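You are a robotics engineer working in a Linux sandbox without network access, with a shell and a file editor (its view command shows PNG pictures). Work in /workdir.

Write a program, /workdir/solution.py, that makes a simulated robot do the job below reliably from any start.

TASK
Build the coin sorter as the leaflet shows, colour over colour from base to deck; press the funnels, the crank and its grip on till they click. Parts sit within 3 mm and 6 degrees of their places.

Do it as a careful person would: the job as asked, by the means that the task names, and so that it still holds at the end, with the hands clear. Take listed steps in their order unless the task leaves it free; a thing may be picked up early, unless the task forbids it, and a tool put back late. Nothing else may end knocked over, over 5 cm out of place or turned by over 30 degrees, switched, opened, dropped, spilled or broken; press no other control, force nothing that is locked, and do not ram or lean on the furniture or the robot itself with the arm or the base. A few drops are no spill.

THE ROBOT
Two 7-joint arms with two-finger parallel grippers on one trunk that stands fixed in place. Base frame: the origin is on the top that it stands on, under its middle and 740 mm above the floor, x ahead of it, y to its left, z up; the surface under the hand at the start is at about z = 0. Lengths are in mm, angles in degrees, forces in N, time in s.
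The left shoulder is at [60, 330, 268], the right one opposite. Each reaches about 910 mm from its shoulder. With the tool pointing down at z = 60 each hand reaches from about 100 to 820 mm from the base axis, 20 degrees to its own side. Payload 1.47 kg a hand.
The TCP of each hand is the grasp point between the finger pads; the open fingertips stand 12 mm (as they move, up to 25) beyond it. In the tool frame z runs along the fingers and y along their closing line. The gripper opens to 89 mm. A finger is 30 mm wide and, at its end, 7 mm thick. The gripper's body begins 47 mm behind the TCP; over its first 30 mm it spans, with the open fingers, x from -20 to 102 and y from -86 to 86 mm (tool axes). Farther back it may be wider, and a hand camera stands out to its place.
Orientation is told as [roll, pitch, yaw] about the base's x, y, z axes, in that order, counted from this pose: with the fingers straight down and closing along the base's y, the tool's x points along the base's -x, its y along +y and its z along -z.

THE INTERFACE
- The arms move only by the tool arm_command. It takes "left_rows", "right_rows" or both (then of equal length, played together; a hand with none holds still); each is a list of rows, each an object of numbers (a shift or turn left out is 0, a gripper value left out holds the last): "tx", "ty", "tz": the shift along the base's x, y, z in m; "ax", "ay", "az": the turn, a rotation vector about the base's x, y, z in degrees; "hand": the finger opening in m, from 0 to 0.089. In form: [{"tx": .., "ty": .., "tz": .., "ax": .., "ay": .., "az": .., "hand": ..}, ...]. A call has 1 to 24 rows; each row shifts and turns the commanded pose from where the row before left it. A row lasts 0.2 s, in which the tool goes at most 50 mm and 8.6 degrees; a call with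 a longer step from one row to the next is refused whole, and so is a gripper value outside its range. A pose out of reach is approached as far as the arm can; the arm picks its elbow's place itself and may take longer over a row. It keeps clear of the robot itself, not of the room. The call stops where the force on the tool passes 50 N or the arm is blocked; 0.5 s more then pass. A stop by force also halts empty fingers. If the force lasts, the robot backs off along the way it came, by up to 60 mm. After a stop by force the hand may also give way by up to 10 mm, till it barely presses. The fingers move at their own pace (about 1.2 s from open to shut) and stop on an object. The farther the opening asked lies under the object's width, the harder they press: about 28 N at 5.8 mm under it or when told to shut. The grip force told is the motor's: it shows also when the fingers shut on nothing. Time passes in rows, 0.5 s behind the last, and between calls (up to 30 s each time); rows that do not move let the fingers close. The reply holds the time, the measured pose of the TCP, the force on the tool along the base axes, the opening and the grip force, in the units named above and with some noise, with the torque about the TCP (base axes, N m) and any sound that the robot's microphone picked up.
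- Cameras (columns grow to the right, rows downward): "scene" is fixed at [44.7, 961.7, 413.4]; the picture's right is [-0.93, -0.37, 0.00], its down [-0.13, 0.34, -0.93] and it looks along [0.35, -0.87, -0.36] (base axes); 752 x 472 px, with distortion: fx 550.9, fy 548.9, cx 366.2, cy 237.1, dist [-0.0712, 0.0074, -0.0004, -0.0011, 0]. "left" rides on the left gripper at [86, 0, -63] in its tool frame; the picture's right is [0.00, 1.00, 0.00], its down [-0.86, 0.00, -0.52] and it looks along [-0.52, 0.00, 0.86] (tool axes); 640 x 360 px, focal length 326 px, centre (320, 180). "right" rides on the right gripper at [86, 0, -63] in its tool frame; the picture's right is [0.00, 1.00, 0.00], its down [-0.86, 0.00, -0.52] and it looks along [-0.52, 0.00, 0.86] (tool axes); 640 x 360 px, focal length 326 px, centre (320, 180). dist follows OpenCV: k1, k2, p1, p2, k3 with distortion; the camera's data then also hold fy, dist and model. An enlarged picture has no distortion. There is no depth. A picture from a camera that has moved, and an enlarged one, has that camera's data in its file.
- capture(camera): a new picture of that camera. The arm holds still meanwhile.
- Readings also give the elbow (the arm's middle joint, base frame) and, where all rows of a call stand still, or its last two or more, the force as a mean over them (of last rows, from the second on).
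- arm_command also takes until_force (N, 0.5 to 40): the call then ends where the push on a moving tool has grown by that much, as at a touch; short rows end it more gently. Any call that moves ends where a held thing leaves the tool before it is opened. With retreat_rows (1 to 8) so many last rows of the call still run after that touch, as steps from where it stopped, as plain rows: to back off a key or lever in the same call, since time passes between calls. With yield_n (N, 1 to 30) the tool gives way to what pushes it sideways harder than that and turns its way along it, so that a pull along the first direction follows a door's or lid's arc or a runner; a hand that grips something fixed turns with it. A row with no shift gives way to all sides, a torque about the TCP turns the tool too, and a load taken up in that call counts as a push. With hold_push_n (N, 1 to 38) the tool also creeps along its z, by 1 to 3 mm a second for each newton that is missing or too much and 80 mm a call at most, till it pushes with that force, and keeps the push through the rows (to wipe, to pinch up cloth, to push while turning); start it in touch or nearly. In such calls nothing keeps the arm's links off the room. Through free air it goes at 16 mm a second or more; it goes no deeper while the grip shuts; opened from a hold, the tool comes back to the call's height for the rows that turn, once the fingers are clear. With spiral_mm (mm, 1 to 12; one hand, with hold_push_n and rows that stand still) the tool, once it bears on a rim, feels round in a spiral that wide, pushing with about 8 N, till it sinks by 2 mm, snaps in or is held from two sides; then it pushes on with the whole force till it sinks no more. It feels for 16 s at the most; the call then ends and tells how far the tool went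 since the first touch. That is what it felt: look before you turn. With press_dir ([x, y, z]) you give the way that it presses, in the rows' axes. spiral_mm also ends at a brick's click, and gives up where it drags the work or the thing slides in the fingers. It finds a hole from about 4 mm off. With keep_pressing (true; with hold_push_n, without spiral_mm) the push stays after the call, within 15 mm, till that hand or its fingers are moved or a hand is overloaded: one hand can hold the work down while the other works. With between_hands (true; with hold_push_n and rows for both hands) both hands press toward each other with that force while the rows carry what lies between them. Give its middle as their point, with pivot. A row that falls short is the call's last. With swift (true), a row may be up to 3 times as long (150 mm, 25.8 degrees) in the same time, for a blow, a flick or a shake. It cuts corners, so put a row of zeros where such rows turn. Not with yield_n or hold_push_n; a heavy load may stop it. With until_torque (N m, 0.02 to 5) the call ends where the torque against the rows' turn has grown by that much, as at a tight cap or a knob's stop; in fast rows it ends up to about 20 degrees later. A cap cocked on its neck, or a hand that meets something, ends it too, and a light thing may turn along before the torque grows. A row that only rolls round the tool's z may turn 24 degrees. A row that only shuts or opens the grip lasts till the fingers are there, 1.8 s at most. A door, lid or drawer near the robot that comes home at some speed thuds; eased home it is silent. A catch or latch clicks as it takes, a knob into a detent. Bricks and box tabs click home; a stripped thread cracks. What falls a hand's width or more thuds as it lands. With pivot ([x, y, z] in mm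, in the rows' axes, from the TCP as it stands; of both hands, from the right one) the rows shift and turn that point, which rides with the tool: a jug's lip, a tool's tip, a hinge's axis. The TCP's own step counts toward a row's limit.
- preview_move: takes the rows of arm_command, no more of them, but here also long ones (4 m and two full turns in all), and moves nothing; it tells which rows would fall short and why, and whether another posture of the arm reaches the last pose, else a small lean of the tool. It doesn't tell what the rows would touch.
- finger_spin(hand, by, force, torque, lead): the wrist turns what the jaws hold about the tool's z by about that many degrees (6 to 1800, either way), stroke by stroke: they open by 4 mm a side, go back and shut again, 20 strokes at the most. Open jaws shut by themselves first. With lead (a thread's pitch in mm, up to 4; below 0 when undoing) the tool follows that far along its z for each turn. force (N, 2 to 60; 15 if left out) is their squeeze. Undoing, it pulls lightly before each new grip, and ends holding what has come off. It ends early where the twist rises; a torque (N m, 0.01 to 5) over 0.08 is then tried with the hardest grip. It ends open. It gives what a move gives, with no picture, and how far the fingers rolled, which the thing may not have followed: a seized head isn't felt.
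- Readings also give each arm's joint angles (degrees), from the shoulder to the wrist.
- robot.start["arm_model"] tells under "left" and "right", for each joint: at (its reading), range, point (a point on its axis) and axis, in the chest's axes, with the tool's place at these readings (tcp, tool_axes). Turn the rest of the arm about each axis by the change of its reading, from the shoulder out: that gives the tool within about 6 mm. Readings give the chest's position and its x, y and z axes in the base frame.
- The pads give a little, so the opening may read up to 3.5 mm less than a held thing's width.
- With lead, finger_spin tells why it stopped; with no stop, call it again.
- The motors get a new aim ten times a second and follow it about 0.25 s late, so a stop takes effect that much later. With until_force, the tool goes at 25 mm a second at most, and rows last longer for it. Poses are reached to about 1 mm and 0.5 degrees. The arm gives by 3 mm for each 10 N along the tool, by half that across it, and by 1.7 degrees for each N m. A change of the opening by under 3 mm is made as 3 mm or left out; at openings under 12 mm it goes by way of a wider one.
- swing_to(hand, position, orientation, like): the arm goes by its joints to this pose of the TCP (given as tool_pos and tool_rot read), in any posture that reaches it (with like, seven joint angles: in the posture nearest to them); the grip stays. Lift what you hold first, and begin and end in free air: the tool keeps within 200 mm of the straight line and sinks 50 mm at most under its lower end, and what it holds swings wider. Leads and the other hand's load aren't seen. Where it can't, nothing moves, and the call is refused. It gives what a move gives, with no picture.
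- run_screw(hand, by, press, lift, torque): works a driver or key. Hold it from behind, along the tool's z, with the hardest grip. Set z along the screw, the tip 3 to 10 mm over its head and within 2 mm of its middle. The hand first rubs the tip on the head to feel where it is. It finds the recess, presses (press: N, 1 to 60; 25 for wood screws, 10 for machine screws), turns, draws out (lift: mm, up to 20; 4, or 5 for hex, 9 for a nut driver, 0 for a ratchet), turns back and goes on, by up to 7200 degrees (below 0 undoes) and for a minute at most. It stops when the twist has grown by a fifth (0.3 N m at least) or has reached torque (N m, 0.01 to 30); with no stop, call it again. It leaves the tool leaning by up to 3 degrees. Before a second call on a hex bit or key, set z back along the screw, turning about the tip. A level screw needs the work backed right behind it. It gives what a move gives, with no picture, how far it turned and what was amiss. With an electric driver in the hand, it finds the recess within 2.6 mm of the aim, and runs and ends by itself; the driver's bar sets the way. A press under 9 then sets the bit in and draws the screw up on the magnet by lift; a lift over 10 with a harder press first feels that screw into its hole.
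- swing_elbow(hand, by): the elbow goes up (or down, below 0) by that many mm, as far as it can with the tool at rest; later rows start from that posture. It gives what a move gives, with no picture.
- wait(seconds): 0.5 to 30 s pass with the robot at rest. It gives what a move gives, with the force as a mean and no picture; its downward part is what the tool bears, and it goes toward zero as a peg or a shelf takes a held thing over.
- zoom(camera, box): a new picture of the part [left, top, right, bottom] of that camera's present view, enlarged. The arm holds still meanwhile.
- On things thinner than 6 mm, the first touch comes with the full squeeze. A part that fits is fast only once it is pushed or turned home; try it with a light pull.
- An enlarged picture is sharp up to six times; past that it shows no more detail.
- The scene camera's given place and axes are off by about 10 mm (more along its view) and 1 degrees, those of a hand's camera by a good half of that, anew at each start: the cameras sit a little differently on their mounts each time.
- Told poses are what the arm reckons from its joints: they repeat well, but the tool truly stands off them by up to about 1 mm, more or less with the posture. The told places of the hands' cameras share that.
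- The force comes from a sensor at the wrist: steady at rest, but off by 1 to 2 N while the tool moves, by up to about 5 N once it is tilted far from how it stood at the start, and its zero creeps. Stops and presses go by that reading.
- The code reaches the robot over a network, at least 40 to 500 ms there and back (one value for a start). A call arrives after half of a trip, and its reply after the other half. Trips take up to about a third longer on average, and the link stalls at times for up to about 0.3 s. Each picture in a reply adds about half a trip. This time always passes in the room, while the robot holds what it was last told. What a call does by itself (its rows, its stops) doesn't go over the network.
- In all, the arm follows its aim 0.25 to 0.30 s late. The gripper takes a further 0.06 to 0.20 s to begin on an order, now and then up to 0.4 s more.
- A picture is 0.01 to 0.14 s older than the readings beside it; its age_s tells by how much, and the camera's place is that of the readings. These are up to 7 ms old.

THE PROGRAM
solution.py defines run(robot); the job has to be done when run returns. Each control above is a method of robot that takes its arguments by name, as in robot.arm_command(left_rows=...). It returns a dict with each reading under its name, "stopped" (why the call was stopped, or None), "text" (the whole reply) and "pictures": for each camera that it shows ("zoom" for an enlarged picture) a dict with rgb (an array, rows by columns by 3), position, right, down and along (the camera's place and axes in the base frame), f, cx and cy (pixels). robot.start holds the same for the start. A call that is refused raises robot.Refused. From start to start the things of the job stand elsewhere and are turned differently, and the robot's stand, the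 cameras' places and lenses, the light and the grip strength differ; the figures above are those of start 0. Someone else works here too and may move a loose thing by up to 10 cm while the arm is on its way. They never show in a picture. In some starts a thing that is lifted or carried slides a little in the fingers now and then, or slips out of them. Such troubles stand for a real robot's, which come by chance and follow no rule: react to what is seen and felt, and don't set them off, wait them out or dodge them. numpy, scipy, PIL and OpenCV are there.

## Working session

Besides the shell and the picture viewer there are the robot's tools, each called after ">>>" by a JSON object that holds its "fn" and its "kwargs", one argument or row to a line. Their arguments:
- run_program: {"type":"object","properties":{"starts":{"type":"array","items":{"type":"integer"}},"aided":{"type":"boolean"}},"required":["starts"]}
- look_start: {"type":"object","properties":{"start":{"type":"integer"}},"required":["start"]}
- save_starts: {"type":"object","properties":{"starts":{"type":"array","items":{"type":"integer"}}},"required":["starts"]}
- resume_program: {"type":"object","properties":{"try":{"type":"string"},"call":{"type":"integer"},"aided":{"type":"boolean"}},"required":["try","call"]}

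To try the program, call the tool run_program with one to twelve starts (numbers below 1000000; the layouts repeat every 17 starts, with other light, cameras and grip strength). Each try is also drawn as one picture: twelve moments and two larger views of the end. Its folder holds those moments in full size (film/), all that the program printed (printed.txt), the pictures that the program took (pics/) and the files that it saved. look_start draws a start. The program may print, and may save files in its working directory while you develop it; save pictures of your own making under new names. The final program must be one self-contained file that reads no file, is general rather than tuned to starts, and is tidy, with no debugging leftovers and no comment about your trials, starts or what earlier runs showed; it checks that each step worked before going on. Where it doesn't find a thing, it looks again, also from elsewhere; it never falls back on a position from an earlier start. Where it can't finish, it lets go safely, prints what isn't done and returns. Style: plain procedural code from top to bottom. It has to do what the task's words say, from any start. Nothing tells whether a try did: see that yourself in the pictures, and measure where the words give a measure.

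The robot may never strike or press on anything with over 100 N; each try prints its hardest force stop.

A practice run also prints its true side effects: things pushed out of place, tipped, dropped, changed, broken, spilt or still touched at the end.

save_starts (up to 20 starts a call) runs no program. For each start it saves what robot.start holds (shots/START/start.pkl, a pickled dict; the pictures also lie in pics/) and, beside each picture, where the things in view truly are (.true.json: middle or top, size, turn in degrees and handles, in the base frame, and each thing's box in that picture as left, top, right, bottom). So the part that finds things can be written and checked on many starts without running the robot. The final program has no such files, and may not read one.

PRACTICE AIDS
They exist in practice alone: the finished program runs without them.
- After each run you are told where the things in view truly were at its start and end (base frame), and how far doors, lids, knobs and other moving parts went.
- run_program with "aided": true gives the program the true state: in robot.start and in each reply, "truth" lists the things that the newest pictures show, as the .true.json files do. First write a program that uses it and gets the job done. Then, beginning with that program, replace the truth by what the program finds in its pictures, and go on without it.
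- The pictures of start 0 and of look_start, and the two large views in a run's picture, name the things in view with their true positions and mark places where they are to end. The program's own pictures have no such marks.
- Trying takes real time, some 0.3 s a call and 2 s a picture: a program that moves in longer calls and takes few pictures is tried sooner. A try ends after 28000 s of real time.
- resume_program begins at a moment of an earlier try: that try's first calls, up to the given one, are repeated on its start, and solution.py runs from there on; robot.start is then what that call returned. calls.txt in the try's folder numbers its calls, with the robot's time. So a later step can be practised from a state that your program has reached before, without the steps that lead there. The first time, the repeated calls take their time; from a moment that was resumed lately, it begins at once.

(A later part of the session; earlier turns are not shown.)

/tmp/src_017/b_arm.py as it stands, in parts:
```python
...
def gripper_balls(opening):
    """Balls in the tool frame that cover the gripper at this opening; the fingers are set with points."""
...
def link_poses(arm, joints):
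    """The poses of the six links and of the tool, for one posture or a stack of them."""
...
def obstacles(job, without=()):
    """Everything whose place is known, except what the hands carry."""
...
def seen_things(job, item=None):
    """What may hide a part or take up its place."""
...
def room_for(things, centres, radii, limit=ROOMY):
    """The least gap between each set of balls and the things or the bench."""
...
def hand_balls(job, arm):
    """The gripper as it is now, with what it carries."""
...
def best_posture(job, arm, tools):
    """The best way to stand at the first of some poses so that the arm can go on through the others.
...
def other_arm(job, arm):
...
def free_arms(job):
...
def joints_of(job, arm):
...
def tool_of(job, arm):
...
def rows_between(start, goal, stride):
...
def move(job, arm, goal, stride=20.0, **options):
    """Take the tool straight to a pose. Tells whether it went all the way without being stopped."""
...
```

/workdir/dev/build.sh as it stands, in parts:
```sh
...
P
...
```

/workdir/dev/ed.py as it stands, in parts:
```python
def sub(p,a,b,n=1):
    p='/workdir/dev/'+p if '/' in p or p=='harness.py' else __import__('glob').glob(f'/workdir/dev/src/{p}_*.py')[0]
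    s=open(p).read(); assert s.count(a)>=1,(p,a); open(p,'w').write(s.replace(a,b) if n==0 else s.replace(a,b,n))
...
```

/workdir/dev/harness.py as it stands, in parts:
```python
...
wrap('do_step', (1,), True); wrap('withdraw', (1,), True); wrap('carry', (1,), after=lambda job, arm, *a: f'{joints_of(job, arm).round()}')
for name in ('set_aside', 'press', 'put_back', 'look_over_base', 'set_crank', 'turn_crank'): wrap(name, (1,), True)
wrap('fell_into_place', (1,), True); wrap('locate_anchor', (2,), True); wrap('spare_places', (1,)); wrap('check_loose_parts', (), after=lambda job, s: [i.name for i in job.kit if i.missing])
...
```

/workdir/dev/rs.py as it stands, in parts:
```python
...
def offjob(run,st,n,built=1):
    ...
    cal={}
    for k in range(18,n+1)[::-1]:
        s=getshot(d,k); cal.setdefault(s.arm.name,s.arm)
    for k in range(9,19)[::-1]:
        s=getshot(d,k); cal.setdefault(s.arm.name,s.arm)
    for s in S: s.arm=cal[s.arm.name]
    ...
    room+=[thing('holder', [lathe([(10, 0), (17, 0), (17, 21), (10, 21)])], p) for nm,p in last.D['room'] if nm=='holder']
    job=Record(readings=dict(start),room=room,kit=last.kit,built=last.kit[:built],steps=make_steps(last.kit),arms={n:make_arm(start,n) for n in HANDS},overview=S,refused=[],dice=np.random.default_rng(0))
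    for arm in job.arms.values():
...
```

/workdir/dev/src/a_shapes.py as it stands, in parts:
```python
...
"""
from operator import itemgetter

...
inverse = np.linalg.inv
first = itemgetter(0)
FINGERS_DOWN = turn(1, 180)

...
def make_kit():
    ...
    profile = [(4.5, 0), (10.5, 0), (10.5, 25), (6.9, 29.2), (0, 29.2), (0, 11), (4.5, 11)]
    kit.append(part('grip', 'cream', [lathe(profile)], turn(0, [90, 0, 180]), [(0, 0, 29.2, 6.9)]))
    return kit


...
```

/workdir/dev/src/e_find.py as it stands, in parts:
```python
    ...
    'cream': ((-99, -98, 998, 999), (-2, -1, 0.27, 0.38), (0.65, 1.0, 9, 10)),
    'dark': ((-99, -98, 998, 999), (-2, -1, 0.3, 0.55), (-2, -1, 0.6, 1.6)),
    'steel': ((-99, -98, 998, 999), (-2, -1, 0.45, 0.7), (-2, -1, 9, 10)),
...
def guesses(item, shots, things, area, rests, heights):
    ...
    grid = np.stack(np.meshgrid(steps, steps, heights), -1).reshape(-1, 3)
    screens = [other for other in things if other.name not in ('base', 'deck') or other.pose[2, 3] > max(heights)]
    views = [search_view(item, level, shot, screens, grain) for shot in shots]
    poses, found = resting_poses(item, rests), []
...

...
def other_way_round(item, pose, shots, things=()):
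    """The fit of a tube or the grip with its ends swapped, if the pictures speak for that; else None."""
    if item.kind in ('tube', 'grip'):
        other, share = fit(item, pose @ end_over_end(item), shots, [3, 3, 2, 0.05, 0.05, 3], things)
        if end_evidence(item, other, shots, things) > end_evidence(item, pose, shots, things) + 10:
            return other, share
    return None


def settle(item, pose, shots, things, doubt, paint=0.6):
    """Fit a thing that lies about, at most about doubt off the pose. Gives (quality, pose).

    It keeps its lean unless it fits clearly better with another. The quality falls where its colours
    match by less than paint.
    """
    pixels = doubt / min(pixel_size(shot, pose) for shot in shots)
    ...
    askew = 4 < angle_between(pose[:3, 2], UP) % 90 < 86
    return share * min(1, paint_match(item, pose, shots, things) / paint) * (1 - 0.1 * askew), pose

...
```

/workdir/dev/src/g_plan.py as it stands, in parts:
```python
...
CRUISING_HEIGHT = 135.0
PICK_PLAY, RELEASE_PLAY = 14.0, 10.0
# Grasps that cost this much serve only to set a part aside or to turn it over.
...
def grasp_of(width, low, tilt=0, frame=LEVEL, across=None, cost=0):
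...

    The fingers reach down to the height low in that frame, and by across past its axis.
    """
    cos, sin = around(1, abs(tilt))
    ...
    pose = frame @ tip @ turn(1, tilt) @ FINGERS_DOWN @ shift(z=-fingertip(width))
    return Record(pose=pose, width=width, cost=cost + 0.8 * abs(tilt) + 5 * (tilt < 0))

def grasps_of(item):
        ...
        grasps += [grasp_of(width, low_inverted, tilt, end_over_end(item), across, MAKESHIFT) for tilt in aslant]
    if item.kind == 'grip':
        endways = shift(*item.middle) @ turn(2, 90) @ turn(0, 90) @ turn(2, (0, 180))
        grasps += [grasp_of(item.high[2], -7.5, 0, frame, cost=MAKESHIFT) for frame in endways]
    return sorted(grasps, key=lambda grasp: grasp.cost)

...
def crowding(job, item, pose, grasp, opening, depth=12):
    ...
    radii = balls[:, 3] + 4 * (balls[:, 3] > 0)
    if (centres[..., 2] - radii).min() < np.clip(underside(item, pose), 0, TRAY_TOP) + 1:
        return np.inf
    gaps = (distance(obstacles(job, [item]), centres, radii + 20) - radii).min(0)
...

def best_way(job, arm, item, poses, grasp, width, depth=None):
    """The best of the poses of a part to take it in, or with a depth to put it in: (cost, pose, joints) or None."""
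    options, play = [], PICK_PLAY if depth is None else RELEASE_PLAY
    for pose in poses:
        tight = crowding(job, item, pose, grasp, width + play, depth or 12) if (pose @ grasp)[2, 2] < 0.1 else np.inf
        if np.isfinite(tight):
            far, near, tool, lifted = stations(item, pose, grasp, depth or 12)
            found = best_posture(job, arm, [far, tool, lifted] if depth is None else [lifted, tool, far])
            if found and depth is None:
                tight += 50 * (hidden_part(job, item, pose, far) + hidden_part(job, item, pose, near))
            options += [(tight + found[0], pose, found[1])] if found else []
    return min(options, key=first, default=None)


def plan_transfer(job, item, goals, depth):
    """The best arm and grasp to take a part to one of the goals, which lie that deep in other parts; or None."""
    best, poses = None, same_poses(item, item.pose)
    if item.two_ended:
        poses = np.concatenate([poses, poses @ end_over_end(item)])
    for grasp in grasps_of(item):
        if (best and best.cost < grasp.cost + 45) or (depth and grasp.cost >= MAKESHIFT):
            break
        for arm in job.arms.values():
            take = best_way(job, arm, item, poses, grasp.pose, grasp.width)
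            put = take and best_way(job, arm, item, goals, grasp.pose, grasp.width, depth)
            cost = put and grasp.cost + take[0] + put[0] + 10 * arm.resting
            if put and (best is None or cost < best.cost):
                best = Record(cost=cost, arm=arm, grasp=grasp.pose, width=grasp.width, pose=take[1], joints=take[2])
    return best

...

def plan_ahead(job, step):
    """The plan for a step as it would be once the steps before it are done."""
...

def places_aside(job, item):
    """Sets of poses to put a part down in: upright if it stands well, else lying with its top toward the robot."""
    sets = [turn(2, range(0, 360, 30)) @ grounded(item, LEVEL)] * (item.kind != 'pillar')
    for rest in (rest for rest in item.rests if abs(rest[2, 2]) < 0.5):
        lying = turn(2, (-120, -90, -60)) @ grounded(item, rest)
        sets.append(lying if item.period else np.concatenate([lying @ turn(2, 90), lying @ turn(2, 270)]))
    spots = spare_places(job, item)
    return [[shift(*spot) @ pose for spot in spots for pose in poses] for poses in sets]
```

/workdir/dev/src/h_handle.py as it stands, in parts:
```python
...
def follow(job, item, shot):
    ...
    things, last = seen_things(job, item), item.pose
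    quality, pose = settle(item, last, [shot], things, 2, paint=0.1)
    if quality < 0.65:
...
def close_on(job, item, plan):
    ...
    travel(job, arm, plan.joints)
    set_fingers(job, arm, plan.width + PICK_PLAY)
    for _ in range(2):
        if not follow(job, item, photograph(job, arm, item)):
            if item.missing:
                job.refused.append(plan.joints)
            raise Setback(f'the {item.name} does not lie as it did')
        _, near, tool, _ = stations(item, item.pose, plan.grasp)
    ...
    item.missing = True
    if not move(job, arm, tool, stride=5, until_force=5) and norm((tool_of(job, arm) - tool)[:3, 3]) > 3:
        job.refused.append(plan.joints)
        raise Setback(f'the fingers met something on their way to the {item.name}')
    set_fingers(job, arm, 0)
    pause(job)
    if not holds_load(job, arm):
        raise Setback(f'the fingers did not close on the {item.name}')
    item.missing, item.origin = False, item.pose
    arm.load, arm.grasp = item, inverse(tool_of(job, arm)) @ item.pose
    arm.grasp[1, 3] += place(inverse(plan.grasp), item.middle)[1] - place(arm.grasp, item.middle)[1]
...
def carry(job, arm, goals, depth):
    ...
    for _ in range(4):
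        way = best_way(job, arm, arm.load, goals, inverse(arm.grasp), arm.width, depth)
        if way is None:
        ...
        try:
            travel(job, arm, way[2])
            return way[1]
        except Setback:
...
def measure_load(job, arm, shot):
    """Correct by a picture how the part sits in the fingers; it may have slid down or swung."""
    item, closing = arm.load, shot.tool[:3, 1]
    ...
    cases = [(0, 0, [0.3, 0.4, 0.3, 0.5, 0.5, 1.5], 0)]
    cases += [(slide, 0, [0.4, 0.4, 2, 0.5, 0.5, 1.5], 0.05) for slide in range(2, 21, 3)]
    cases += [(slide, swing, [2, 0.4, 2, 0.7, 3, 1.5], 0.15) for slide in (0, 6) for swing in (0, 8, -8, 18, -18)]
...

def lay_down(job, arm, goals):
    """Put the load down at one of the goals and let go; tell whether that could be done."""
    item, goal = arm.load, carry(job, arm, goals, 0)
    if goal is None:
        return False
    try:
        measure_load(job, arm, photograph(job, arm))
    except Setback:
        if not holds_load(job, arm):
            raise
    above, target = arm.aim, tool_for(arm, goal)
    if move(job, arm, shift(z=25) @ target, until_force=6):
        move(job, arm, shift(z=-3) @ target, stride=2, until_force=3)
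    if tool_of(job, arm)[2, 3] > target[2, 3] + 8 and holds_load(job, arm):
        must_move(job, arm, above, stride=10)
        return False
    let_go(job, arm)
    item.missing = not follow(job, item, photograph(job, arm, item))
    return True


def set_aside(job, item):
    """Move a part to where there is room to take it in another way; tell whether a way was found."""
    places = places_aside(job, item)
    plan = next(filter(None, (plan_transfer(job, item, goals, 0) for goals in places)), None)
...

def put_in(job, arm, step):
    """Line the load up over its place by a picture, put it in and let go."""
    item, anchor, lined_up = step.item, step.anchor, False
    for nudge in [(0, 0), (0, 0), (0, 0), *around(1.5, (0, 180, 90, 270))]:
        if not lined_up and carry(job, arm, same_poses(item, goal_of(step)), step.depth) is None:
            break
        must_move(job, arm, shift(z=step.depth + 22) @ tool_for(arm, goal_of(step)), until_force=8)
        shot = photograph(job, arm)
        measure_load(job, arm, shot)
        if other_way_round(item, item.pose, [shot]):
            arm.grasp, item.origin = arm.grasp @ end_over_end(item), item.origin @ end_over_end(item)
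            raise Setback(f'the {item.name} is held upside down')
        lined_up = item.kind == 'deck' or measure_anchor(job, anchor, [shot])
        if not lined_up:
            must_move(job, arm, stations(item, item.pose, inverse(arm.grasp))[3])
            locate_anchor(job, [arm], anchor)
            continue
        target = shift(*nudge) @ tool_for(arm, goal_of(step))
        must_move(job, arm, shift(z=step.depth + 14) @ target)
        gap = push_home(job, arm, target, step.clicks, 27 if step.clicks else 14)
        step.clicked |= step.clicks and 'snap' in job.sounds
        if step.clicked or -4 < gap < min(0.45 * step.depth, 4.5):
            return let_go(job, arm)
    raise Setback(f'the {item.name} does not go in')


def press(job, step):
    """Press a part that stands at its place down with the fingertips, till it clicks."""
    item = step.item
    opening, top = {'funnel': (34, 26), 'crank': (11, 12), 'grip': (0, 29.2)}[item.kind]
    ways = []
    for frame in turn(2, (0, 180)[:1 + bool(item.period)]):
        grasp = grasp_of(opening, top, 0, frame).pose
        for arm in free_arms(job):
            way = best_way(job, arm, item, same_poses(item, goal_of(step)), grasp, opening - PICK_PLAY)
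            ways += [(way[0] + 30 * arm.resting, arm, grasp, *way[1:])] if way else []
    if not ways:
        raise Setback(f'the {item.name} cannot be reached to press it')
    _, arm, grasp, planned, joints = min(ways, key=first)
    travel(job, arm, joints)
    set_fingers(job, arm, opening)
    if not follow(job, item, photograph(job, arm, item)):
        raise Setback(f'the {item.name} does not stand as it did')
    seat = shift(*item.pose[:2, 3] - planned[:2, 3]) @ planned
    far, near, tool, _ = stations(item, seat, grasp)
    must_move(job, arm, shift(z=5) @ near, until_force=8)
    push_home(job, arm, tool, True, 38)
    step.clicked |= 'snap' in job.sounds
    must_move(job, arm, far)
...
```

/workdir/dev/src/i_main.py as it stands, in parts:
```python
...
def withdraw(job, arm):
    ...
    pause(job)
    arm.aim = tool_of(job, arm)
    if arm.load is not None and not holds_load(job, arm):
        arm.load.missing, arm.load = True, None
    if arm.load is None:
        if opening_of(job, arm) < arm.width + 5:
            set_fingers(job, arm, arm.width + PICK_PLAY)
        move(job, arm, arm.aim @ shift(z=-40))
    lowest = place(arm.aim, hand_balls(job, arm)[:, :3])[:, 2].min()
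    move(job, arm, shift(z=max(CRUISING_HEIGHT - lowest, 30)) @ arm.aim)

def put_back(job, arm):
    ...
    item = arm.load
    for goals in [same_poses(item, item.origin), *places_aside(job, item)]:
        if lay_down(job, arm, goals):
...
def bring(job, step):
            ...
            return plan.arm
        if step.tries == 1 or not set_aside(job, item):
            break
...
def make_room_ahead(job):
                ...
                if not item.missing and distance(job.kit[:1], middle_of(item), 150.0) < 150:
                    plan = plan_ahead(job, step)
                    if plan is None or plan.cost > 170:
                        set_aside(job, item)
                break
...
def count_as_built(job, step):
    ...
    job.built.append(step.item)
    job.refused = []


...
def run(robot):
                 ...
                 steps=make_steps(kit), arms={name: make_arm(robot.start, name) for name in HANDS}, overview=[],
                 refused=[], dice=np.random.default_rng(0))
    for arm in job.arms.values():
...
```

```bash
cd /workdir/dev; cp -r src /tmp/src_018; cat > /tmp/e1.py <<'E'
import sys; sys.path.insert(0,'/workdir/dev')
from ed import *
# colour leniency
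sub('e', '''def settle(item, pose, shots, things, doubt, paint=0.6):
    """Fit a thing that lies about, at most about doubt off the pose. Gives (quality, pose).

    It keeps its lean unless it fits clearly better with another. The quality falls where its colours
    match by less than paint.
    """''', '''def settle(item, pose, shots, things, doubt, trust=0.0):
    """Fit a thing that lies about, at most about doubt off the pose. Gives (quality, pose).

    It keeps its lean unless it fits clearly better with another. Where its colours do not match, the quality
    falls to the part trust of it.
    """''')
sub('e', "min(1, paint_match(item, pose, shots, things) / paint)", "min(1, trust + paint_match(item, pose, shots, things) / 0.6)")
sub('h', "2, paint=0.1)", "2, trust=0.75)")
sub('e', """    'dark': (""", """    'pale': ((-99, -98, 998, 999), (-2, -1, 0.3, 0.48), (0.45, 0.8, 9, 10)),
    'dark': (""")
sub('a', "part('grip', 'cream'", "part('grip', 'pale'")
# search by levels
sub('e', """    screens = [other for other in things if other.name not in ('base', 'deck') or other.pose[2, 3] > max(heights)]
""", """    floors = ('base', 'deck', 'hopper ring', 'star wheel') if max(heights) > 15 else ()
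    screens = [other for other in things if other.name not in floors]
""")
putdef('f','locate','''
def search_levels(job, item, shots, area):
    """The quality and the pose of a part's best fit on the bench, on the base or on the deck."""
    levels = [(area, (0, TRAY_TOP))]
    for floor in (other for other in seen_things(job, item) if other.name in ('base', 'deck')):
        tops = (21,) if floor.kind == 'base' else (6, 10.5)
        levels.append((area_around(floor.pose[:3, 3], 110), floor.pose[2, 3] + np.array(tops)))
    return max((find(item, shots, seen_things(job, item), area, heights=heights) for area, heights in levels),
               key=first)


def locate(job, item):
    """Search for a missing part: round the place where it was last, then over the whole bench from new angles."""
    item.ruled_out = []
    for lean in ([None] if item.pose is not None else []) + [15, 30]:
        if lean is None:
            target = middle_of(item) * (1, 1, 0)
            shots, area = look_around(job, free_arms(job), target, [(420, 15)] * 2), area_around(target, 180)
        else:
            shots, area = look_over_bench(job, lean), BENCH
        check_loose_parts(job, shots)
        for _ in range(3):
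            quality, pose = search_levels(job, item, shots, area)
            if not note_pose(item, 1.25 * quality, pose):
                break
            if inspect(job, item):
                item.ruled_out = []
                return True
            item.ruled_out.append(middle_of(item))
    return False
''')
# grasps
sub('g', "cost=cost + 0.8 * abs(tilt) + 5 * (tilt < 0))", "cost=cost + max(0.8 * tilt, -1.3 * tilt))")
sub('g', '''    The fingers reach down to the height low in that frame, and by across past its axis.
''', '''    The fingers reach down to the height low in that frame, and by across past its axis. A lean that brings the
    camera low costs more, since the camera then judges distances poorly.
''')
sub('g', '''    if item.kind == 'grip':
        endways = shift(*item.middle) @ turn(2, 90) @ turn(0, 90) @ turn(2, (0, 180))
        grasps += [grasp_of(item.high[2], -7.5, 0, frame, cost=MAKESHIFT) for frame in endways]
''', '''    if item.kind in ('tube', 'grip'):
        endways = shift(*item.middle) @ turn(2, 90) @ turn(0, 90)
        grasps += [grasp_of(item.high[2], low, tilt, endways, 7, MAKESHIFT + 3 * (low + 7))
                   for low in (-7, -1) for tilt in (5, -5, 30, -30)]
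''')
sub('g', '''    if (centres[..., 2] - radii).min() < np.clip(underside(item, pose), 0, TRAY_TOP) + 1:
''', '''    floor = np.where(radii > 0, TRAY_TOP, np.clip(underside(item, pose), 0, TRAY_TOP))
    if (centres[..., 2] - radii - floor).min() < 1:
''')
putdef('g','best_way','''
def best_way(job, arm, item, poses, grasp, width, depth=None):
    """The best of the poses of a part to take it in, or with a depth to put it in: (cost, pose, joints) or None.

    It costs more where the camera will not see the part, and where the tool stood when something went wrong.
    """
    options, play = [], PICK_PLAY if depth is None else RELEASE_PLAY
    for pose in poses:
        cost = crowding(job, item, pose, grasp, width + play, depth or 12) if (pose @ grasp)[2, 2] < 0.1 else np.inf
        if np.isinf(cost):
            continue
        far, near, tool, lifted = stations(item, pose, grasp, depth or 12)
        found = best_posture(job, arm, [far, tool, lifted] if depth is None else [lifted, tool, far])
        if found:
            if depth is None:
                cost += 50 * (hidden_part(job, item, pose, far) + hidden_part(job, item, pose, near))
            else:
                cost += 150 * hidden_part(job, item, shift(z=depth + 22) @ pose, shift(z=depth + 22) @ tool)
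            cost += 60 * sum(norm((tool - other)[:3, 3]) < 12 and np.abs(tool - other)[:3, :3].max() < 0.2
                             for other in job.shunned)
            options.append((cost + found[0], pose, found[1]))
    return min(options, key=first, default=None)
''')
putdef('g','plan_ahead','''
def plan_ahead(job, step, pose):
    """The plan for a step as it would be with its part in this pose, once the steps before it are done."""
    present = [item.pose for item in job.kit]
    for earlier in job.steps[:job.steps.index(step)]:
        earlier.item.pose = goal_of(earlier)
    step.item.pose = pose
    plan = plan_step(job, step)
    for item, kept in zip(job.kit, present):
        item.pose = kept
    return plan
''')
putdef('g','places_aside','''
def places_aside(job, item):
    """Places to put a part down in, upright ones and lying ones; each is a stack of poses that are as good."""
    upright = [turn(2, range(0, 360, 30)) @ grounded(item, LEVEL)] * (item.kind != 'pillar')
    lying = [turn(2, yaw) @ grounded(item, rest) @ turn(2, [0] if item.period else [90, 270])
             for rest in item.rests if abs(rest[2, 2]) < 0.5 for yaw in range(0, 360, 45)]
    spots = spare_places(job, item)
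    return [[shift(*spot) @ poses for spot in spots for poses in kind] for kind in (upright, lying) if kind and spots]


def plan_aside(job, step):
    """A plan and the goals to move a part to a spare place, best to one from which it can go straight in; or None."""
    item, kinds = step.item, places_aside(job, step.item)
    plans = [plan_transfer(job, item, np.concatenate(places), 0) for places in kinds]
    for places in (places for places, plan in zip(kinds, plans) if plan):
        onward = [plan_ahead(job, step, poses[0]) for poses in places]
        costs = np.array([plan.cost if plan else np.inf for plan in onward])
        for limit in (costs.min() + 30, 1000) if np.isfinite(costs.min()) else ():
            goals = np.concatenate([poses for poses, cost in zip(places, costs) if cost < limit])
            plan = plan_transfer(job, item, goals, 0)
            if plan:
                return plan, goals
    return next(((plan, np.concatenate(places)) for places, plan in zip(kinds, plans) if plan), None)
''')
sub('h', '''            if item.missing:
                job.refused.append(plan.joints)
''', '''            if item.missing:
                job.shunned.append(plan.pose @ plan.grasp)
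''')
sub('h', '''    if not move(job, arm, tool, stride=5, until_force=5) and norm((tool_of(job, arm) - tool)[:3, 3]) > 3:
        job.refused.append(plan.joints)
        raise Setback(f'the fingers met something on their way to the {item.name}')
    set_fingers(job, arm, 0)
    pause(job)
    if not holds_load(job, arm):
''', '''    job.shunned.append(tool)
    if not move(job, arm, tool, stride=5, until_force=5):
        if norm((tool_of(job, arm) - tool)[:3, 3]) > 6:
            raise Setback(f'the fingers met something on their way to the {item.name}')
        move(job, arm, shift(z=1.5) @ arm.aim)
    set_fingers(job, arm, 0)
    pause(job)
    if not holds_load(job, arm):
''')
sub('h', '''    item.missing, item.origin = False, item.pose
''', '''    job.shunned.pop()
    item.missing, item.origin = False, item.pose
''')
sub('h', "for slide in range(2, 21, 3)]", "for slide in (*range(2, 21, 3), -3, -6, -9)]")
sub('h', "it may have slid down or swung.", "it may have slid or swung.")
putdef('h','lay_down','''
def lay_down(job, arm, goals):
    """Put the load down at one of the goals and let go; tell whether that could be done."""
    item = arm.load
    for _ in range(3):
        goal = carry(job, arm, goals, 0)
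        if goal is None:
            break
        try:
            measure_load(job, arm, photograph(job, arm))
        except Setback:
            if not holds_load(job, arm):
                raise
        above, target = arm.aim, tool_for(arm, goal)
        if move(job, arm, shift(z=25) @ target, until_force=6):
            move(job, arm, shift(z=-3) @ target, stride=2, until_force=3)
        if tool_of(job, arm)[2, 3] < target[2, 3] + 9 or not holds_load(job, arm):
            let_go(job, arm)
            item.missing = not follow(job, item, photograph(job, arm, item))
            return True
        job.shunned.append(target)
        must_move(job, arm, above, stride=10)
    return False
''')
putdef('h','set_aside','''
def set_aside(job, step):
    """Move a part to where it can be taken in another way; tell whether a way was found."""
    plan, goals = plan_aside(job, step) or (None, None)
    if plan is not None:
        take(job, step.item, plan)
        if not lay_down(job, plan.arm, goals):
            raise Setback(f'the {step.item.name} cannot be set aside')
    return plan is not None
''')
putdef('h','put_in','''
def put_in(job, arm, step):
    """Line the load up over its place by a picture, put it in and let go.

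    If it does not go in, it is tried again a little off, first along the camera's line of sight.
    """
    item, anchor, lined_up = step.item, step.anchor, False
    for along, across in [(0, 0), (0, 0), (1.4, 0), (-1.4, 0), (0, 1.4), (0, -1.4), (2.8, 0), (-2.8, 0)]:
        if not lined_up and carry(job, arm, same_poses(item, goal_of(step)), step.depth) is None:
            break
        must_move(job, arm, shift(z=step.depth + 22) @ tool_for(arm, goal_of(step)), until_force=8)
        job.shunned.append(tool_for(arm, goal_of(step)))
        shot = photograph(job, arm)
        measure_load(job, arm, shot)
        if other_way_round(item, item.pose, [shot]):
            arm.grasp, item.origin = arm.grasp @ end_over_end(item), item.origin @ end_over_end(item)
            raise Setback(f'the {item.name} is held upside down')
        lined_up = item.kind == 'deck' or measure_anchor(job, anchor, [shot])
        if not lined_up:
            must_move(job, arm, stations(item, item.pose, inverse(arm.grasp))[3])
            locate_anchor(job, [arm], anchor)
            continue
        job.shunned.pop()
        sideways = unit(arm.aim[:3, 1] * (1, 1, 0))
        target = shift(*(along * np.cross(sideways, UP) + across * sideways)) @ tool_for(arm, goal_of(step))
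        must_move(job, arm, shift(z=step.depth + 14) @ target)
        gap = push_home(job, arm, target, step.clicks, 27 if step.clicks else 14)
        step.clicked |= step.clicks and 'snap' in job.sounds
        if step.clicks and not step.clicked and gap < 4.5:
            measure_load(job, arm, photograph(job, arm))
            gap = (item.pose - goal_of(step))[2, 3]
        if step.clicked or -4 < gap < min(0.45 * step.depth, 4.5):
            return let_go(job, arm)
    raise Setback(f'the {item.name} does not go in')
''')
sub('i', '''    arm.aim = tool_of(job, arm)
    if arm.load is not None and not holds_load(job, arm):
        arm.load.missing, arm.load = True, None
    if arm.load is None:
''', '''    arm.aim = tool_of(job, arm)
    if arm.load is not None and not holds_load(job, arm):
        arm.load.missing, arm.load = True, None
    balls = hand_balls(job, arm)
    centres = place(arm.aim, balls[:, :3])
    if centres[:, 2].min() > CRUISING_HEIGHT - 5 and room_for(obstacles(job), centres, balls[:, 3]) > 25:
        return
    if arm.load is None:
''')
sub('i', "for goals in [same_poses(item, item.origin), *places_aside(job, item)]:", "for goals in [same_poses(item, item.origin), *map(np.concatenate, places_aside(job, item))]:")
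sub('i', "not set_aside(job, item)", "not set_aside(job, step)")
sub('i', """                    plan = plan_ahead(job, step)
                    if plan is None or plan.cost > 170:
                        set_aside(job, item)""", """                    plan = plan_ahead(job, step, item.pose)
                    if plan is None or plan.cost > 170:
                        set_aside(job, step)""")
sub('i', "    job.refused = []\n", "    job.refused, job.shunned = [], []\n")
sub('i', "refused=[], dice", "refused=[], shunned=[], dice")
sub('./rs.py', "refused=[],", "refused=[],shunned=[],")
E
python /tmp/e1.py && ./build.sh harness.py; cat dv.py | head -20; grep -c "> press" ../runs/01[78]*/log.txt | grep -v ":0"
```

```text
2146 ../solution.py
import glob,pickle,json,sys,time
import numpy as np
np.set_printoptions(precision=2,suppress=True,linewidth=200)
for _f in sorted(glob.glob('/workdir/dev/src/*.py')): exec(compile(open(_f).read(),_f,'exec'))
from mont import mont
STARTS=[35,36,37,38,39,40,41,43,44,47,49,50]
def load(s):
    D=pickle.load(open(f"/workdir/runs/011_start{s}/shots.pkl","rb"))
    for S in D["cal"].values():
        d=np.mean([(x.told@inverse(CAMERA)-x.later)[:3,3] for x in S],0)
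        for x in S: x.tool=x.later
        for x in D['survey']:
            if x.arm is S[0].arm: x.tool=shift(*-d)@x.told@inverse(CAMERA)
    return D
NAMES={'dime':'green','cent':'red','nickel':'blue','quarter':'orange'}
def truth_name(n):
    w=n.split()
    if w[0] in NAMES: return NAMES[w[0]]+' '+w[-1]
    return {'sorter base':'base','sorter pillar':'pillar','sorting deck':'deck','sorter crank':'crank','crank grip':'grip','coin sorter leaflet':'leaflet'}.get(n,n)
def truth_kit(truth):
```

```bash
cd /workdir/dev; cat > t17.py <<'E'
from rs import *
def show(p): return p and (round(p.cost),p.arm.name,(p.pose@p.grasp)[:3,2].round(1),p.width,'cam',place(p.grasp,CAMERA[:3,3]).round())
def trial(job,it,depth=0):
    step=next(s for s in job.steps if s.item is it); t=time.time()
    p=plan_ahead(job,step,it.pose); print('  '*depth,it.name,middle_of(it).round(),it.pose[:3,2].round(1),'direct',show(p),f'{time.time()-t:.0f}s',flush=True)
    if p or depth>2: return bool(p)
    r=plan_aside(job,step)
    if r:
        p,goals=r
        w=best_way(job,p.arm,it,goals,p.grasp,p.width,0); print('  '*depth,' aside',len(goals),show(p),f'{time.time()-t:.0f}s'); old=it.pose
        note_pose(it,1,w[1]); ok=trial(job,it,depth+1); it.pose=old; return ok
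    print('  '*depth,' NO ASIDE',f'{time.time()-t:.0f}s')
def nm(job,n): return next(p for p in job.kit if p.name==n)
E
cat > t19.py <<'E'
from t17 import *
job=offjob(18,107,46); trial(job,job.kit[1])
job=offjob(18,111,64); trial(job,job.kit[1])
job=offjob(18,102,35); trial(job,job.kit[-1])
job=offjob(18,110,29); trial(job,job.kit[-1])
job=offjob(18,115,108); trial(job,job.kit[-1])
job=offjob(18,107,174); g=job.kit[-1]; note_pose(g,1,shift(710.5,214.4,10.8)@turn(2,-2)@turn(0,-90)); trial(job,g)
E
cat > t23.py <<'E'
from t17 import *
job=offjob(18,115,117,built=17); g=job.kit[-1]; d=rundir(18,115); g.missing=True
for ns in ((116,117),(114,115),range(124,132)):
    shots=[getshot(d,n) for n in ns]; t=time.time()
    q,pose=search_levels(job,g,shots,BENCH if len(shots)>2 else area_around(np.array([285,49.]),180)); print(ns,q,pose is not None and (place(pose,g.middle),pose[:3,2]),time.time()-t,flush=True)
    if q>.45: best=q,pose
note_pose(g,*best); trial(job,g)
E
export OMP_NUM_THREADS=1; (python t23.py > /tmp/o23.txt 2>&1 &) ; timeout 560 python t19.py; cat /tmp/o23.txt
```

```text
 green tube [ 495. -104.   12.] [ 1.  0. -0.] direct None 0s
  aside 18 (142, 'right', array([-0., -0., -1.]), np.float64(24.9), 'cam', array([ 78.,   0., 129.])) 27s
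   green tube [140.  60.  12.] [ 1. -0.  0.] direct (118, 'right', array([-0.5,  0. , -0.9]), np.float64(24.9), 'cam', array([ 31.,   0., 159.])) 1s
 green tube [ 485. -199.   12.] [ 1.  0. -0.] direct None 0s
  aside 10 (118, 'right', array([-0.3, -0. , -1. ]), np.float64(24.9), 'cam', array([ 57.,   0., 148.])) 38s
   green tube [140. -40.  12.] [0.7 0.7 0. ] direct (147, 'left', array([-0.5, -0.5, -0.7]), np.float64(24.9), 'cam', array([-124.,    0.,   40.])) 2s
 grip [539. 255.  11.] [ 0.1 -1.   0. ] direct None 0s
  aside 46 (246, 'left', array([ 0.3,  0. , -0.9]), np.float64(29.2), 'cam', array([ 95., -70.,  15.])) 121s
   grip [300. 580.  11.] [0. 1. 0.] direct (114, 'left', array([-0. , -0.5, -0.9]), np.float64(21.0), 'cam', array([ 33.,   0., 134.])) 2s
 grip [518. 247.  15.] [ 0.  0. -1.] direct None 0s
  aside 30 (259, 'left', array([ 0.4,  0.7, -0.5]), np.float64(21.0), 'cam', array([  33.,   -0., -106.])) 90s
   grip [500. 180.  11.] [0. 1. 0.] direct (112, 'left', array([-0. , -0.5, -0.9]), np.float64(21.0), 'cam', array([ 33.,   0., 134.])) 2s
 grip [462.  -6.  11.] [ 0.9 -0.4 -0. ] direct (152, 'right', array([-0.,  0., -1.]), np.float64(21.0), 'cam', array([ 80.,   0., 104.])) 2s
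 grip [711. 229.  11.] [0. 1. 0.] direct None 0s
  NO ASIDE 1s
(116, 117) 0.5033531708119612 (array([153.94, 231.25,  19.69]), array([0.06, 1.  , 0.05])) 9.086700439453125
(114, 115) 0.526190089771316 (array([266.87, 126.15, 126.06]), array([-0.93,  0.37, -0.  ])) 11.822686672210693
range(124, 132) 0.7810103502869903 (array([268.  , 127.62, 125.11]), array([-0.93,  0.37, -0.  ])) 29.717252254486084
 grip [268. 128. 125.] [-0.9  0.4 -0. ] direct None 1s
  NO ASIDE 6s
```

```bash
cd /workdir/runs; for d in 015* 016* 017* 018*; do [ -f $d/log.txt ] && awk -v d=$d '/> do_step/{cur=$0; sub(/.*do_step /,"",cur)} /> set_aside/{c2=$0; sub(/.*set_aside /,"",c2); cur=c2} /left the tool|has slipped out/{l=$0; sub(/.*\| /,"",l); print d, cur, "::", substr(l,1,45); want=1} want&&/inspect .* = True|locate .* = False|fell_into_place .* = True/{l=$0; sub(/.*#[0-9]+ +/,"",l); print "      ->", substr(l,1,95); want=0}' $d/log.txt; done
```

```text
015_start0 crank :: arm_command heard: thud / stopped in row 5 (l
      -> inspect crank = True shot93 q0.76 <[386.1 305.6   7.3] z[  0   0 100] a-5.8> [2s]
016_start5 green funnel :: arm_command stopped in row 1 (right hand): th
016_start5 green funnel :: arm_command stopped in row 2 (right hand): th
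016_start5 green funnel :: arm_command stopped in row 2 (right hand): th
016_start5 pillar :: arm_command stopped in row 6 (right hand): th
      -> inspect pillar = True shot84 q0.72 <[ 241.5 -230.8   16.4] z[ 96 -29   0] a-16.9> 
017_start107 red tube :: arm_command stopped in row 3 (right hand): th
      -> locate red tube = False  [29s]
017_start107 blue tube :: arm_command stopped in row 5 (right hand): th
      -> inspect blue tube = True shot58 q0.82 <[ 351.7 -264.8    7.1] z[  0   0 100] a5.5> [2s]
017_start107 pillar :: arm_command stopped in row 5 (right hand): th
      -> inspect pillar = True shot150 q0.63 <[508.9 414.1   9. ] z[   0 -100    0] a89.9> 
017_start110 star wheel :: swing_to heard: thud / stopped (left hand): t
      -> inspect star wheel = True shot106 q0.84 <[268.1 485.4   8.3] z[  0   0 100] a-2.7> 
017_start111 orange tube :: arm_command stopped in row 5 (right hand): th
      -> inspect orange tube = True shot46 q0.78 <[ 351.3 -121.     7.7] z[  0   0 100] a2.0> [2s]
017_start111 deck :: swing_to heard: thud / stopped (left hand): t
      -> inspect deck = True shot124 q0.77 <[434.7 448.1  20.1] z[  0   0 100] a-82.4> 
017_start112 crank :: arm_command stopped in row 6 (left hand): the
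      -> inspect crank = True shot136 q0.81 <[452.1 374.1   8. ] z[  0   0 100] a-106.5> [3s]
018_start102 grip :: swing_to heard: thud / stopped (left hand): t
      -> inspect grip = True shot34 q0.54 <[537.3 269.6  10.5] z[ 13 -99   0] a97.3> 
018_start102 deck :: arm_command stopped in row 5 (left hand): the
      -> inspect deck = True shot88 q0.73 <[428.6 434.8  19.4] z[  0   0 100] a-89.1> 
018_start111 orange tube :: swing_to heard: thud / stopped (right hand): 
      -> inspect orange tube = True shot49 q0.58 <[262.5 176.6  36. ] z[-24 -97   0] a-103.6> [2s]
```

```bash
cd /workdir/dev; cat > /tmp/e2.py <<'E'
import sys; sys.path.insert(0,'/workdir/dev')
from ed import *
sub('g', "PICK_PLAY, RELEASE_PLAY = 14.0, 10.0", "# By how much the fingers stand wider than a part, to take it and to let it go.\nPICK_PLAY, TIGHT_PLAY, RELEASE_PLAY = 14.0, 6.0, 10.0")
putdef('g','best_way','''
def best_way(job, arm, item, poses, grasp, openings, depth=None):
    """The best of the poses of a part to take it in, or with a depth to put it in; None if there is none.

    The fingers get the first of the openings for which there is room. A way costs more where the camera
    will not see the part, and where the tool stood when something went wrong.
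    """
    ways = []
    for pose in (pose for pose in poses if (pose @ grasp)[2, 2] < 0.1):
        for rank, opening in enumerate(openings):
            cost = 25 * rank + crowding(job, item, pose, grasp, opening, depth or 12)
            if np.isfinite(cost):
                break
        else:
            continue
        far, near, tool, lifted = stations(item, pose, grasp, depth or 12)
        found = best_posture(job, arm, [far, tool, lifted] if depth is None else [lifted, tool, far])
        if found is None:
            continue
        if depth is None:
            cost += 50 * (hidden_part(job, item, pose, far) + hidden_part(job, item, pose, near))
        else:
            cost += 150 * hidden_part(job, item, shift(z=depth + 22) @ pose, shift(z=depth + 22) @ tool)
        cost += 60 * sum(norm((tool - other)[:3, 3]) < 12 and np.abs(tool - other)[:3, :3].max() < 0.2
                         for other in job.shunned)
        ways.append(Record(cost=cost + found[0], arm=arm, grasp=grasp, pose=pose, joints=found[1], opening=opening))
    return min(ways, key=cost_of, default=None)
''')
sub('g', '''            take = best_way(job, arm, item, poses, grasp.pose, grasp.width)
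            put = take and best_way(job, arm, item, goals, grasp.pose, grasp.width, depth)
            cost = put and grasp.cost + take[0] + put[0] + 10 * arm.resting
            if put and (best is None or cost < best.cost):
                best = Record(cost=cost, arm=arm, grasp=grasp.pose, width=grasp.width, pose=take[1], joints=take[2])
''', '''            way = best_way(job, arm, item, poses, grasp.pose, (grasp.width + PICK_PLAY, grasp.width + TIGHT_PLAY))
            onward = way and best_way(job, arm, item, goals, grasp.pose, [grasp.width + RELEASE_PLAY], depth)
            if onward:
                way.cost, way.width = way.cost + onward.cost + grasp.cost + 10 * arm.resting, grasp.width
                best = min(best or way, way, key=cost_of)
''')
sub('g', "return sorted(grasps, key=lambda grasp: grasp.cost)", "return sorted(grasps, key=cost_of)")
sub('a', "from operator import itemgetter", "from operator import attrgetter, itemgetter")
sub('a', "first = itemgetter(0)\n", "first, cost_of = itemgetter(0), attrgetter('cost')\n")
sub('h', "set_fingers(job, arm, plan.width + PICK_PLAY)", "set_fingers(job, arm, plan.opening)")
sub('h', "inverse(arm.grasp), arm.width, depth)", "inverse(arm.grasp), [arm.width + RELEASE_PLAY], depth)")
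sub('h', """            travel(job, arm, way[2])
            return way[1]""", """            travel(job, arm, way.joints)
            return way.pose""")
putdef('h','press','''
def press(job, step):
    """Press a part that stands at its place down with the fingertips, till it clicks."""
    item, goals = step.item, same_poses(step.item, goal_of(step))
    opening, top = {'funnel': (34, 26), 'crank': (11, 12), 'grip': (0, 29.2)}[item.kind]
    ways = [best_way(job, arm, item, goals, grasp_of(opening, top, 0, frame).pose, [opening])
            for frame in turn(2, (0, 180)[:1 + bool(item.period)]) for arm in free_arms(job)]
    way = min(filter(None, ways), key=lambda way: way.cost + 30 * way.arm.resting, default=None)
    if way is None:
        raise Setback(f'the {item.name} cannot be reached to press it')
    arm = way.arm
    travel(job, arm, way.joints)
    set_fingers(job, arm, opening)
    if not follow(job, item, photograph(job, arm, item)):
        raise Setback(f'the {item.name} does not stand as it did')
    far, near, tool, _ = stations(item, shift(*(item.pose - way.pose)[:2, 3]) @ way.pose, way.grasp)
    must_move(job, arm, shift(z=5) @ near, until_force=8)
    push_home(job, arm, tool, True, 38)
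    step.clicked |= 'snap' in job.sounds
    must_move(job, arm, far)
    return arm
''')
sub('./t17.py', "p.grasp,p.width,0)", "p.grasp,[p.width+10],0)"); sub('./t17.py', "w[1]", "w.pose")
E
python /tmp/e2.py && ./build.sh harness.py; cat > t23.py <<'E'
from t17 import *
job=offjob(18,115,117,built=17); g=job.kit[-1]; d=rundir(18,115); g.missing=True
shots=[getshot(d,n) for n in (114,115)]
q,pose=find(g,shots,seen_things(job,g),area_around(np.array([255,131.]),20),heights=(113,117.5)); print(q)
note_pose(g,q,pose); trial(job,g)
poses=same_poses(g,g.pose); print(job.kit[-4].pose[:3,3],job.kit[-2].pose)
for gr in grasps_of(g):
    best=(-99,)
    for p in poses:
        far, near, tool, lifted = stations(g, p, gr.pose)
        if tool[2,2]>.1: continue
        balls = gripper_balls(gr.width+6)
        centres = place(np.array([far, near, (near + tool) / 2, tool, (tool + lifted) / 2, lifted]), balls[:, :3])
        radii = balls[:, 3] + 4 * (balls[:, 3] > 0)
        best=max(best,min((round((distance([o],centres,radii+20)-radii).min(),1),o.name) for o in obstacles(job,[g])))
    print(round(gr.cost),gr.width,best,end='; ')
E
OMP_NUM_THREADS=1 python t23.py
```

```text
2148 ../solution.py
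0.5559807055446302
 grip [267. 126. 126.] [-0.9  0.4 -0. ] direct None 2s
  NO ASIDE 12s
[291.06  92.79 113.58] [[ -0.15   0.99   0.   290.67]
 [ -0.99  -0.15   0.    92.09]
 [  0.    -0.     1.   157.03]
 [  0.     0.     0.     1.  ]]
0 21.0 (np.float64(-8.5), 'pillar'); 12 21.0 (np.float64(-7.0), 'hopper ring'); 20 21.0 (np.float64(-7.0), 'hopper ring'); 24 21.0 (np.float64(-8.7), 'hopper ring'); 36 21.0 (np.float64(-1.4), 'hopper ring'); 39 21.0 (np.float64(-8.7), 'hopper ring'); 48 21.0 (np.float64(-1.6), 'hopper ring'); 58 21.0 (np.float64(-1.4), 'hopper ring'); 60 21.0 (np.float64(-1.5), 'hopper ring'); 72 21.0 (np.float64(-1.5), 'hopper ring'); 78 21.0 (np.float64(-1.6), 'hopper ring'); 98 21.0 (np.float64(-1.5), 'hopper ring'); 117 21.0 (np.float64(-1.5), 'hopper ring'); 154 29.2 (np.float64(-1.6), 'hopper ring'); 156 29.2 (np.float64(-4.3), 'star wheel'); 172 29.2 (np.float64(-1.6), 'hopper ring'); 174 29.2 (np.float64(-1.6), 'hopper ring'); 174 29.2 (np.float64(-2.7), 'crank'); 186 21.0 (np.float64(-14.1), 'hopper ring'); 189 29.2 (np.float64(-1.5), 'hopper ring'); 192 29.2 (np.float64(-1.4), 'hopper ring'); 198 21.0 (np.float64(-12.6), 'hopper ring'); 207 29.2 (np.float64(-1.6), 'hopper ring'); 208 21.0 (np.float64(-14.1), 'hopper ring'); 210 21.0 (np.float64(-8.8), 'crank'); 222 21.0 (np.float64(-1.4), 'star wheel'); 228 21.0 (np.float64(-12.6), 'hopper ring'); 248 21.0 (np.float64(-8.8), 'crank'); 267 21.0 (np.float64(-1.4), 'star wheel'); 
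```

```bash
cd /workdir/dev; cat > drops.py <<'E'
# ---- dev only: let parts fall on purpose, to exercise the recoveries
import os
SEED = int(''.join(c for c in os.getcwd().split('start')[-1] if c.isdigit()) or 0) if 'start' in os.getcwd() else int(time.time() * 1000) % 100000
RNG = np.random.default_rng(SEED)
DROP = Record(done=set(), swing=False)
KINDS = [('tube', 'funnel'), ('funnel', 'pillar'), ('pillar', 'deck', 'hopper ring', 'star wheel', 'crank', 'grip')][SEED % 3]
log('drops', SEED, KINDS)
def fall(job, arm, goal, stride):
    rows = [dict(r) for r in rows_between(arm.aim, goal, stride)]
    rows[max(0, len(rows) - 3)]['hand'] = min(88, arm.width + 16) / 1000
    order(job, 'arm_command', **{arm.name + '_rows': rows + [{}] * 3}); arm.aim = goal
    log('INJECTED DROP', arm.load.name, brief(arm.load.pose)); set_fingers(job, arm, 0)
    raise Setback(f'(test drop of the {arm.load.name})')
_take = take
def take(job, item, plan):
    k = job.kit.index(item); DROP.swing = False
    if item.kind in KINDS and k not in DROP.done and RNG.random() < 0.45:
        DROP.done.add(k)
        if RNG.random() < 0.4:
            close_on(job, item, plan); arm = plan.arm
            must_move(job, arm, shift(z=20) @ arm.aim, stride=5)
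            fall(job, arm, shift(z=RNG.uniform(70, 115)) @ arm.aim, 20)
        DROP.swing = True
    _take(job, item, plan)
_travel = travel
def travel(job, arm, goal):
    if arm.load is None or not DROP.swing: return _travel(job, arm, goal)
    DROP.swing = False; park(job, other_arm(job, arm)); swings = plan_swings(job, arm, goal)
    if not swings: return _travel(job, arm, goal)
    a, b = joints_of(job, arm), swings[0]; f = RNG.uniform(0.03, 0.7); q = a + f * (b - a)
    g = min(1, f + 20 / np.abs(b - a).max())
    _travel(job, arm, q); end = link_poses(arm, a + g * (b - a))[6]
    fall(job, arm, end, max(norm((end - arm.aim)[:3, 3]) / 3.2, 5).clip(0, 45) if norm((end - arm.aim)[:3, 3]) > 16 else 5)
E
./build.sh harness.py drops.py; head -c 600 ../runs/018_start110/calls.txt; cat > t24.py <<'E'
from t17 import *
import re,glob
for d in sorted(glob.glob('/workdir/runs/018_*'))[::2]:
    st=int(d[-3:]); job=offjob(18,st,26); g=job.kit[-1]; true=g.pose; g.missing=True; t=time.time()
    q,pose=find(g,job.overview,seen_things(job,g)); print(st,round(q,2),place(pose,g.middle).round(),true is not None and place(true,g.middle).round(),round(time.time()-t),flush=True)
E
OMP_NUM_THREADS=1 python t24.py
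```

```text
2183 ../solution.py
1 2.1 s swing_to
2 4.0 s swing_to
3 6.6 s swing_to
4 12.6 s swing_to
5 14.0 s wait
6 14.3 s capture
7 16.5 s swing_to
8 17.9 s wait
9 18.2 s capture
10 21.9 s swing_to
11 23.2 s wait
12 23.6 s capture
13 26.0 s swing_to
14 27.3 s wait
15 27.6 s capture
16 34.3 s swing_to
17 36.5 s swing_to
18 37.8 s wait
19 38.2 s capture
20 40.1 s swing_to
21 41.4 s wait
22 41.8 s capture
23 44.6 s swing_to
24 45.9 s wait
25 46.3 s capture
26 48.9 s swing_to
27 50.2 s wait
28 50.6 s capture
29 55.0 s swing_to
30 56.4 s wait
31 56.7 s zoom
32 61.4 s swing_to
33 62.7 s wait
34 63.0 s zoom
35 66.3 s swing_to
36 102 0.62 [424. -65.   6.] [493.  42.  11.] 19
107 0.53 [510. 257.  19.] [513. 259.  17.] 22
110 0.51 [428. -17.   6.] [518. 246.  15.] 21
113 0.59 [513. 129.  12.] [514. 130.  11.] 22
115 0.78 [462.  -7.  12.] [462.  -7.  12.] 20
117 0.49 [518. 357.  29.] [516. 352.  18.] 22
```

```bash
cd /workdir/dev; cat > /tmp/e3.py <<'E'
import sys; sys.path.insert(0,'/workdir/dev')
from ed import *
sub('e', """    'pale': ((-99, -98, 998, 999), (-2, -1, 0.3, 0.48), (0.45, 0.8, 9, 10)),
""", "")
sub('a', "part('grip', 'pale'", "part('grip', 'cream'")
sub('e', "doubt, trust=0.0):", "doubt, trust=0.25):")
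sub('e', """    return share * min(1, trust + paint_match(item, pose, shots, things) / 0.6) * (1 - 0.1 * askew), pose""",
"""    coloured = np.interp(paint_match(item, pose, shots, things), (0, 0.6), (trust, 1))
    return share * coloured * (1 - 0.1 * askew), pose""")
sub('h', "2, trust=0.75)", "2, trust=0.8)")
E
python /tmp/e3.py; ./build.sh harness.py drops.py; OMP_NUM_THREADS=1 python t24.py
```

```text
2183 ../solution.py
102 0.52 [494.  43.   2.] [493.  42.  11.] 12
107 0.51 [510. 257.  19.] [513. 259.  17.] 11
110 0.38 [516. 242.  19.] [518. 246.  15.] 10
113 0.59 [513. 129.  12.] [514. 130.  11.] 10
115 0.79 [462.  -7.  12.] [462.  -7.  12.] 8
117 0.49 [518. 357.  29.] [516. 352.  18.] 13
```

```bash
cd /workdir/dev; sed -i "s#glob.glob('/workdir/dev/src/\*.py')#glob.glob(__import__('os').environ.get('SRC','/workdir/dev/src')+'/*.py')#" dv.py; cat > t24.py <<'E'
from rs import *
import re,glob
for st in (102,107,110):
    job=offjob(18,st,26); g=job.kit[-1]; true=g.pose; g.missing=True; t=time.time()
    print([ (s.arm.name,s.arm.mount[:3,3].round(),s.arm.gains.round(2)) for s in job.overview[3:5]])
    q,pose=find(g,job.overview,seen_things(job,g)); print(st,round(q,2),place(pose,g.middle).round(),true is not None and place(true,g.middle).round(),round(time.time()-t),flush=True)
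E
SRC=/tmp/src_018 OMP_NUM_THREADS=1 python t24.py; grep -h calibrate ../runs/018_start102/log.txt | cut -c1-150
```

```text
[('right', array([ 1., -2.,  6.]), array([0.93, 1.  , 1.11])), ('left', array([0., 0., 0.]), array([0.96, 1.  , 1.04]))]
102 0.52 [494.  43.   2.] [493.  42.  11.] 10
[('right', array([ 5., -1.,  6.]), array([0.91, 1.  , 1.1 ])), ('left', array([0., 0., 0.]), array([0.95, 1.  , 1.08]))]
107 0.51 [510. 257.  18.] [513. 259.  17.] 9
[('right', array([3., 5., 2.]), array([0.9 , 1.  , 1.14])), ('left', array([0., 0., 0.]), array([0.94, 1.  , 1.09]))]
110 0.38 [516. 242.  19.] [518. 246.  15.] 10
  71.2 #47   calibrate left = None 0.79 <[345.4  90.6  -0. ] z[  0   0 100] a-89.8> mount [ 6.1 -2.5  7.4] [4s]
 105.7 #66   calibrate right = None 0.76 <[344.2  90.5   0. ] z[  0   0 100] a-89.7> mount [ 1.4 -2.2  6.3] [3s]
```

```bash
cd /workdir/dev; python - <<'E'
from ed import *
sub('./rs.py', "    for k in range(18,n+1)[::-1]:\n", "    for k in range(19,max(n,45)+1)[::-1]:\n")
sub('./rs.py', "    for k in range(9,19)[::-1]:\n", "    for k in range(46,100):\n        if len(cal)==2 or not __import__('os').path.exists(f'{d}/shot{k}.pkl'): break\n")
E
sed -i '/print(\[ (s.arm/d' t24.py; OMP_NUM_THREADS=1 python t24.py
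```

```text
102 0.77 [493.  42.   9.] [493.  42.  11.] 8
107 0.66 [513. 259.  17.] [513. 259.  17.] 8
110 0.61 [518. 246.  15.] [518. 246.  15.] 8
```

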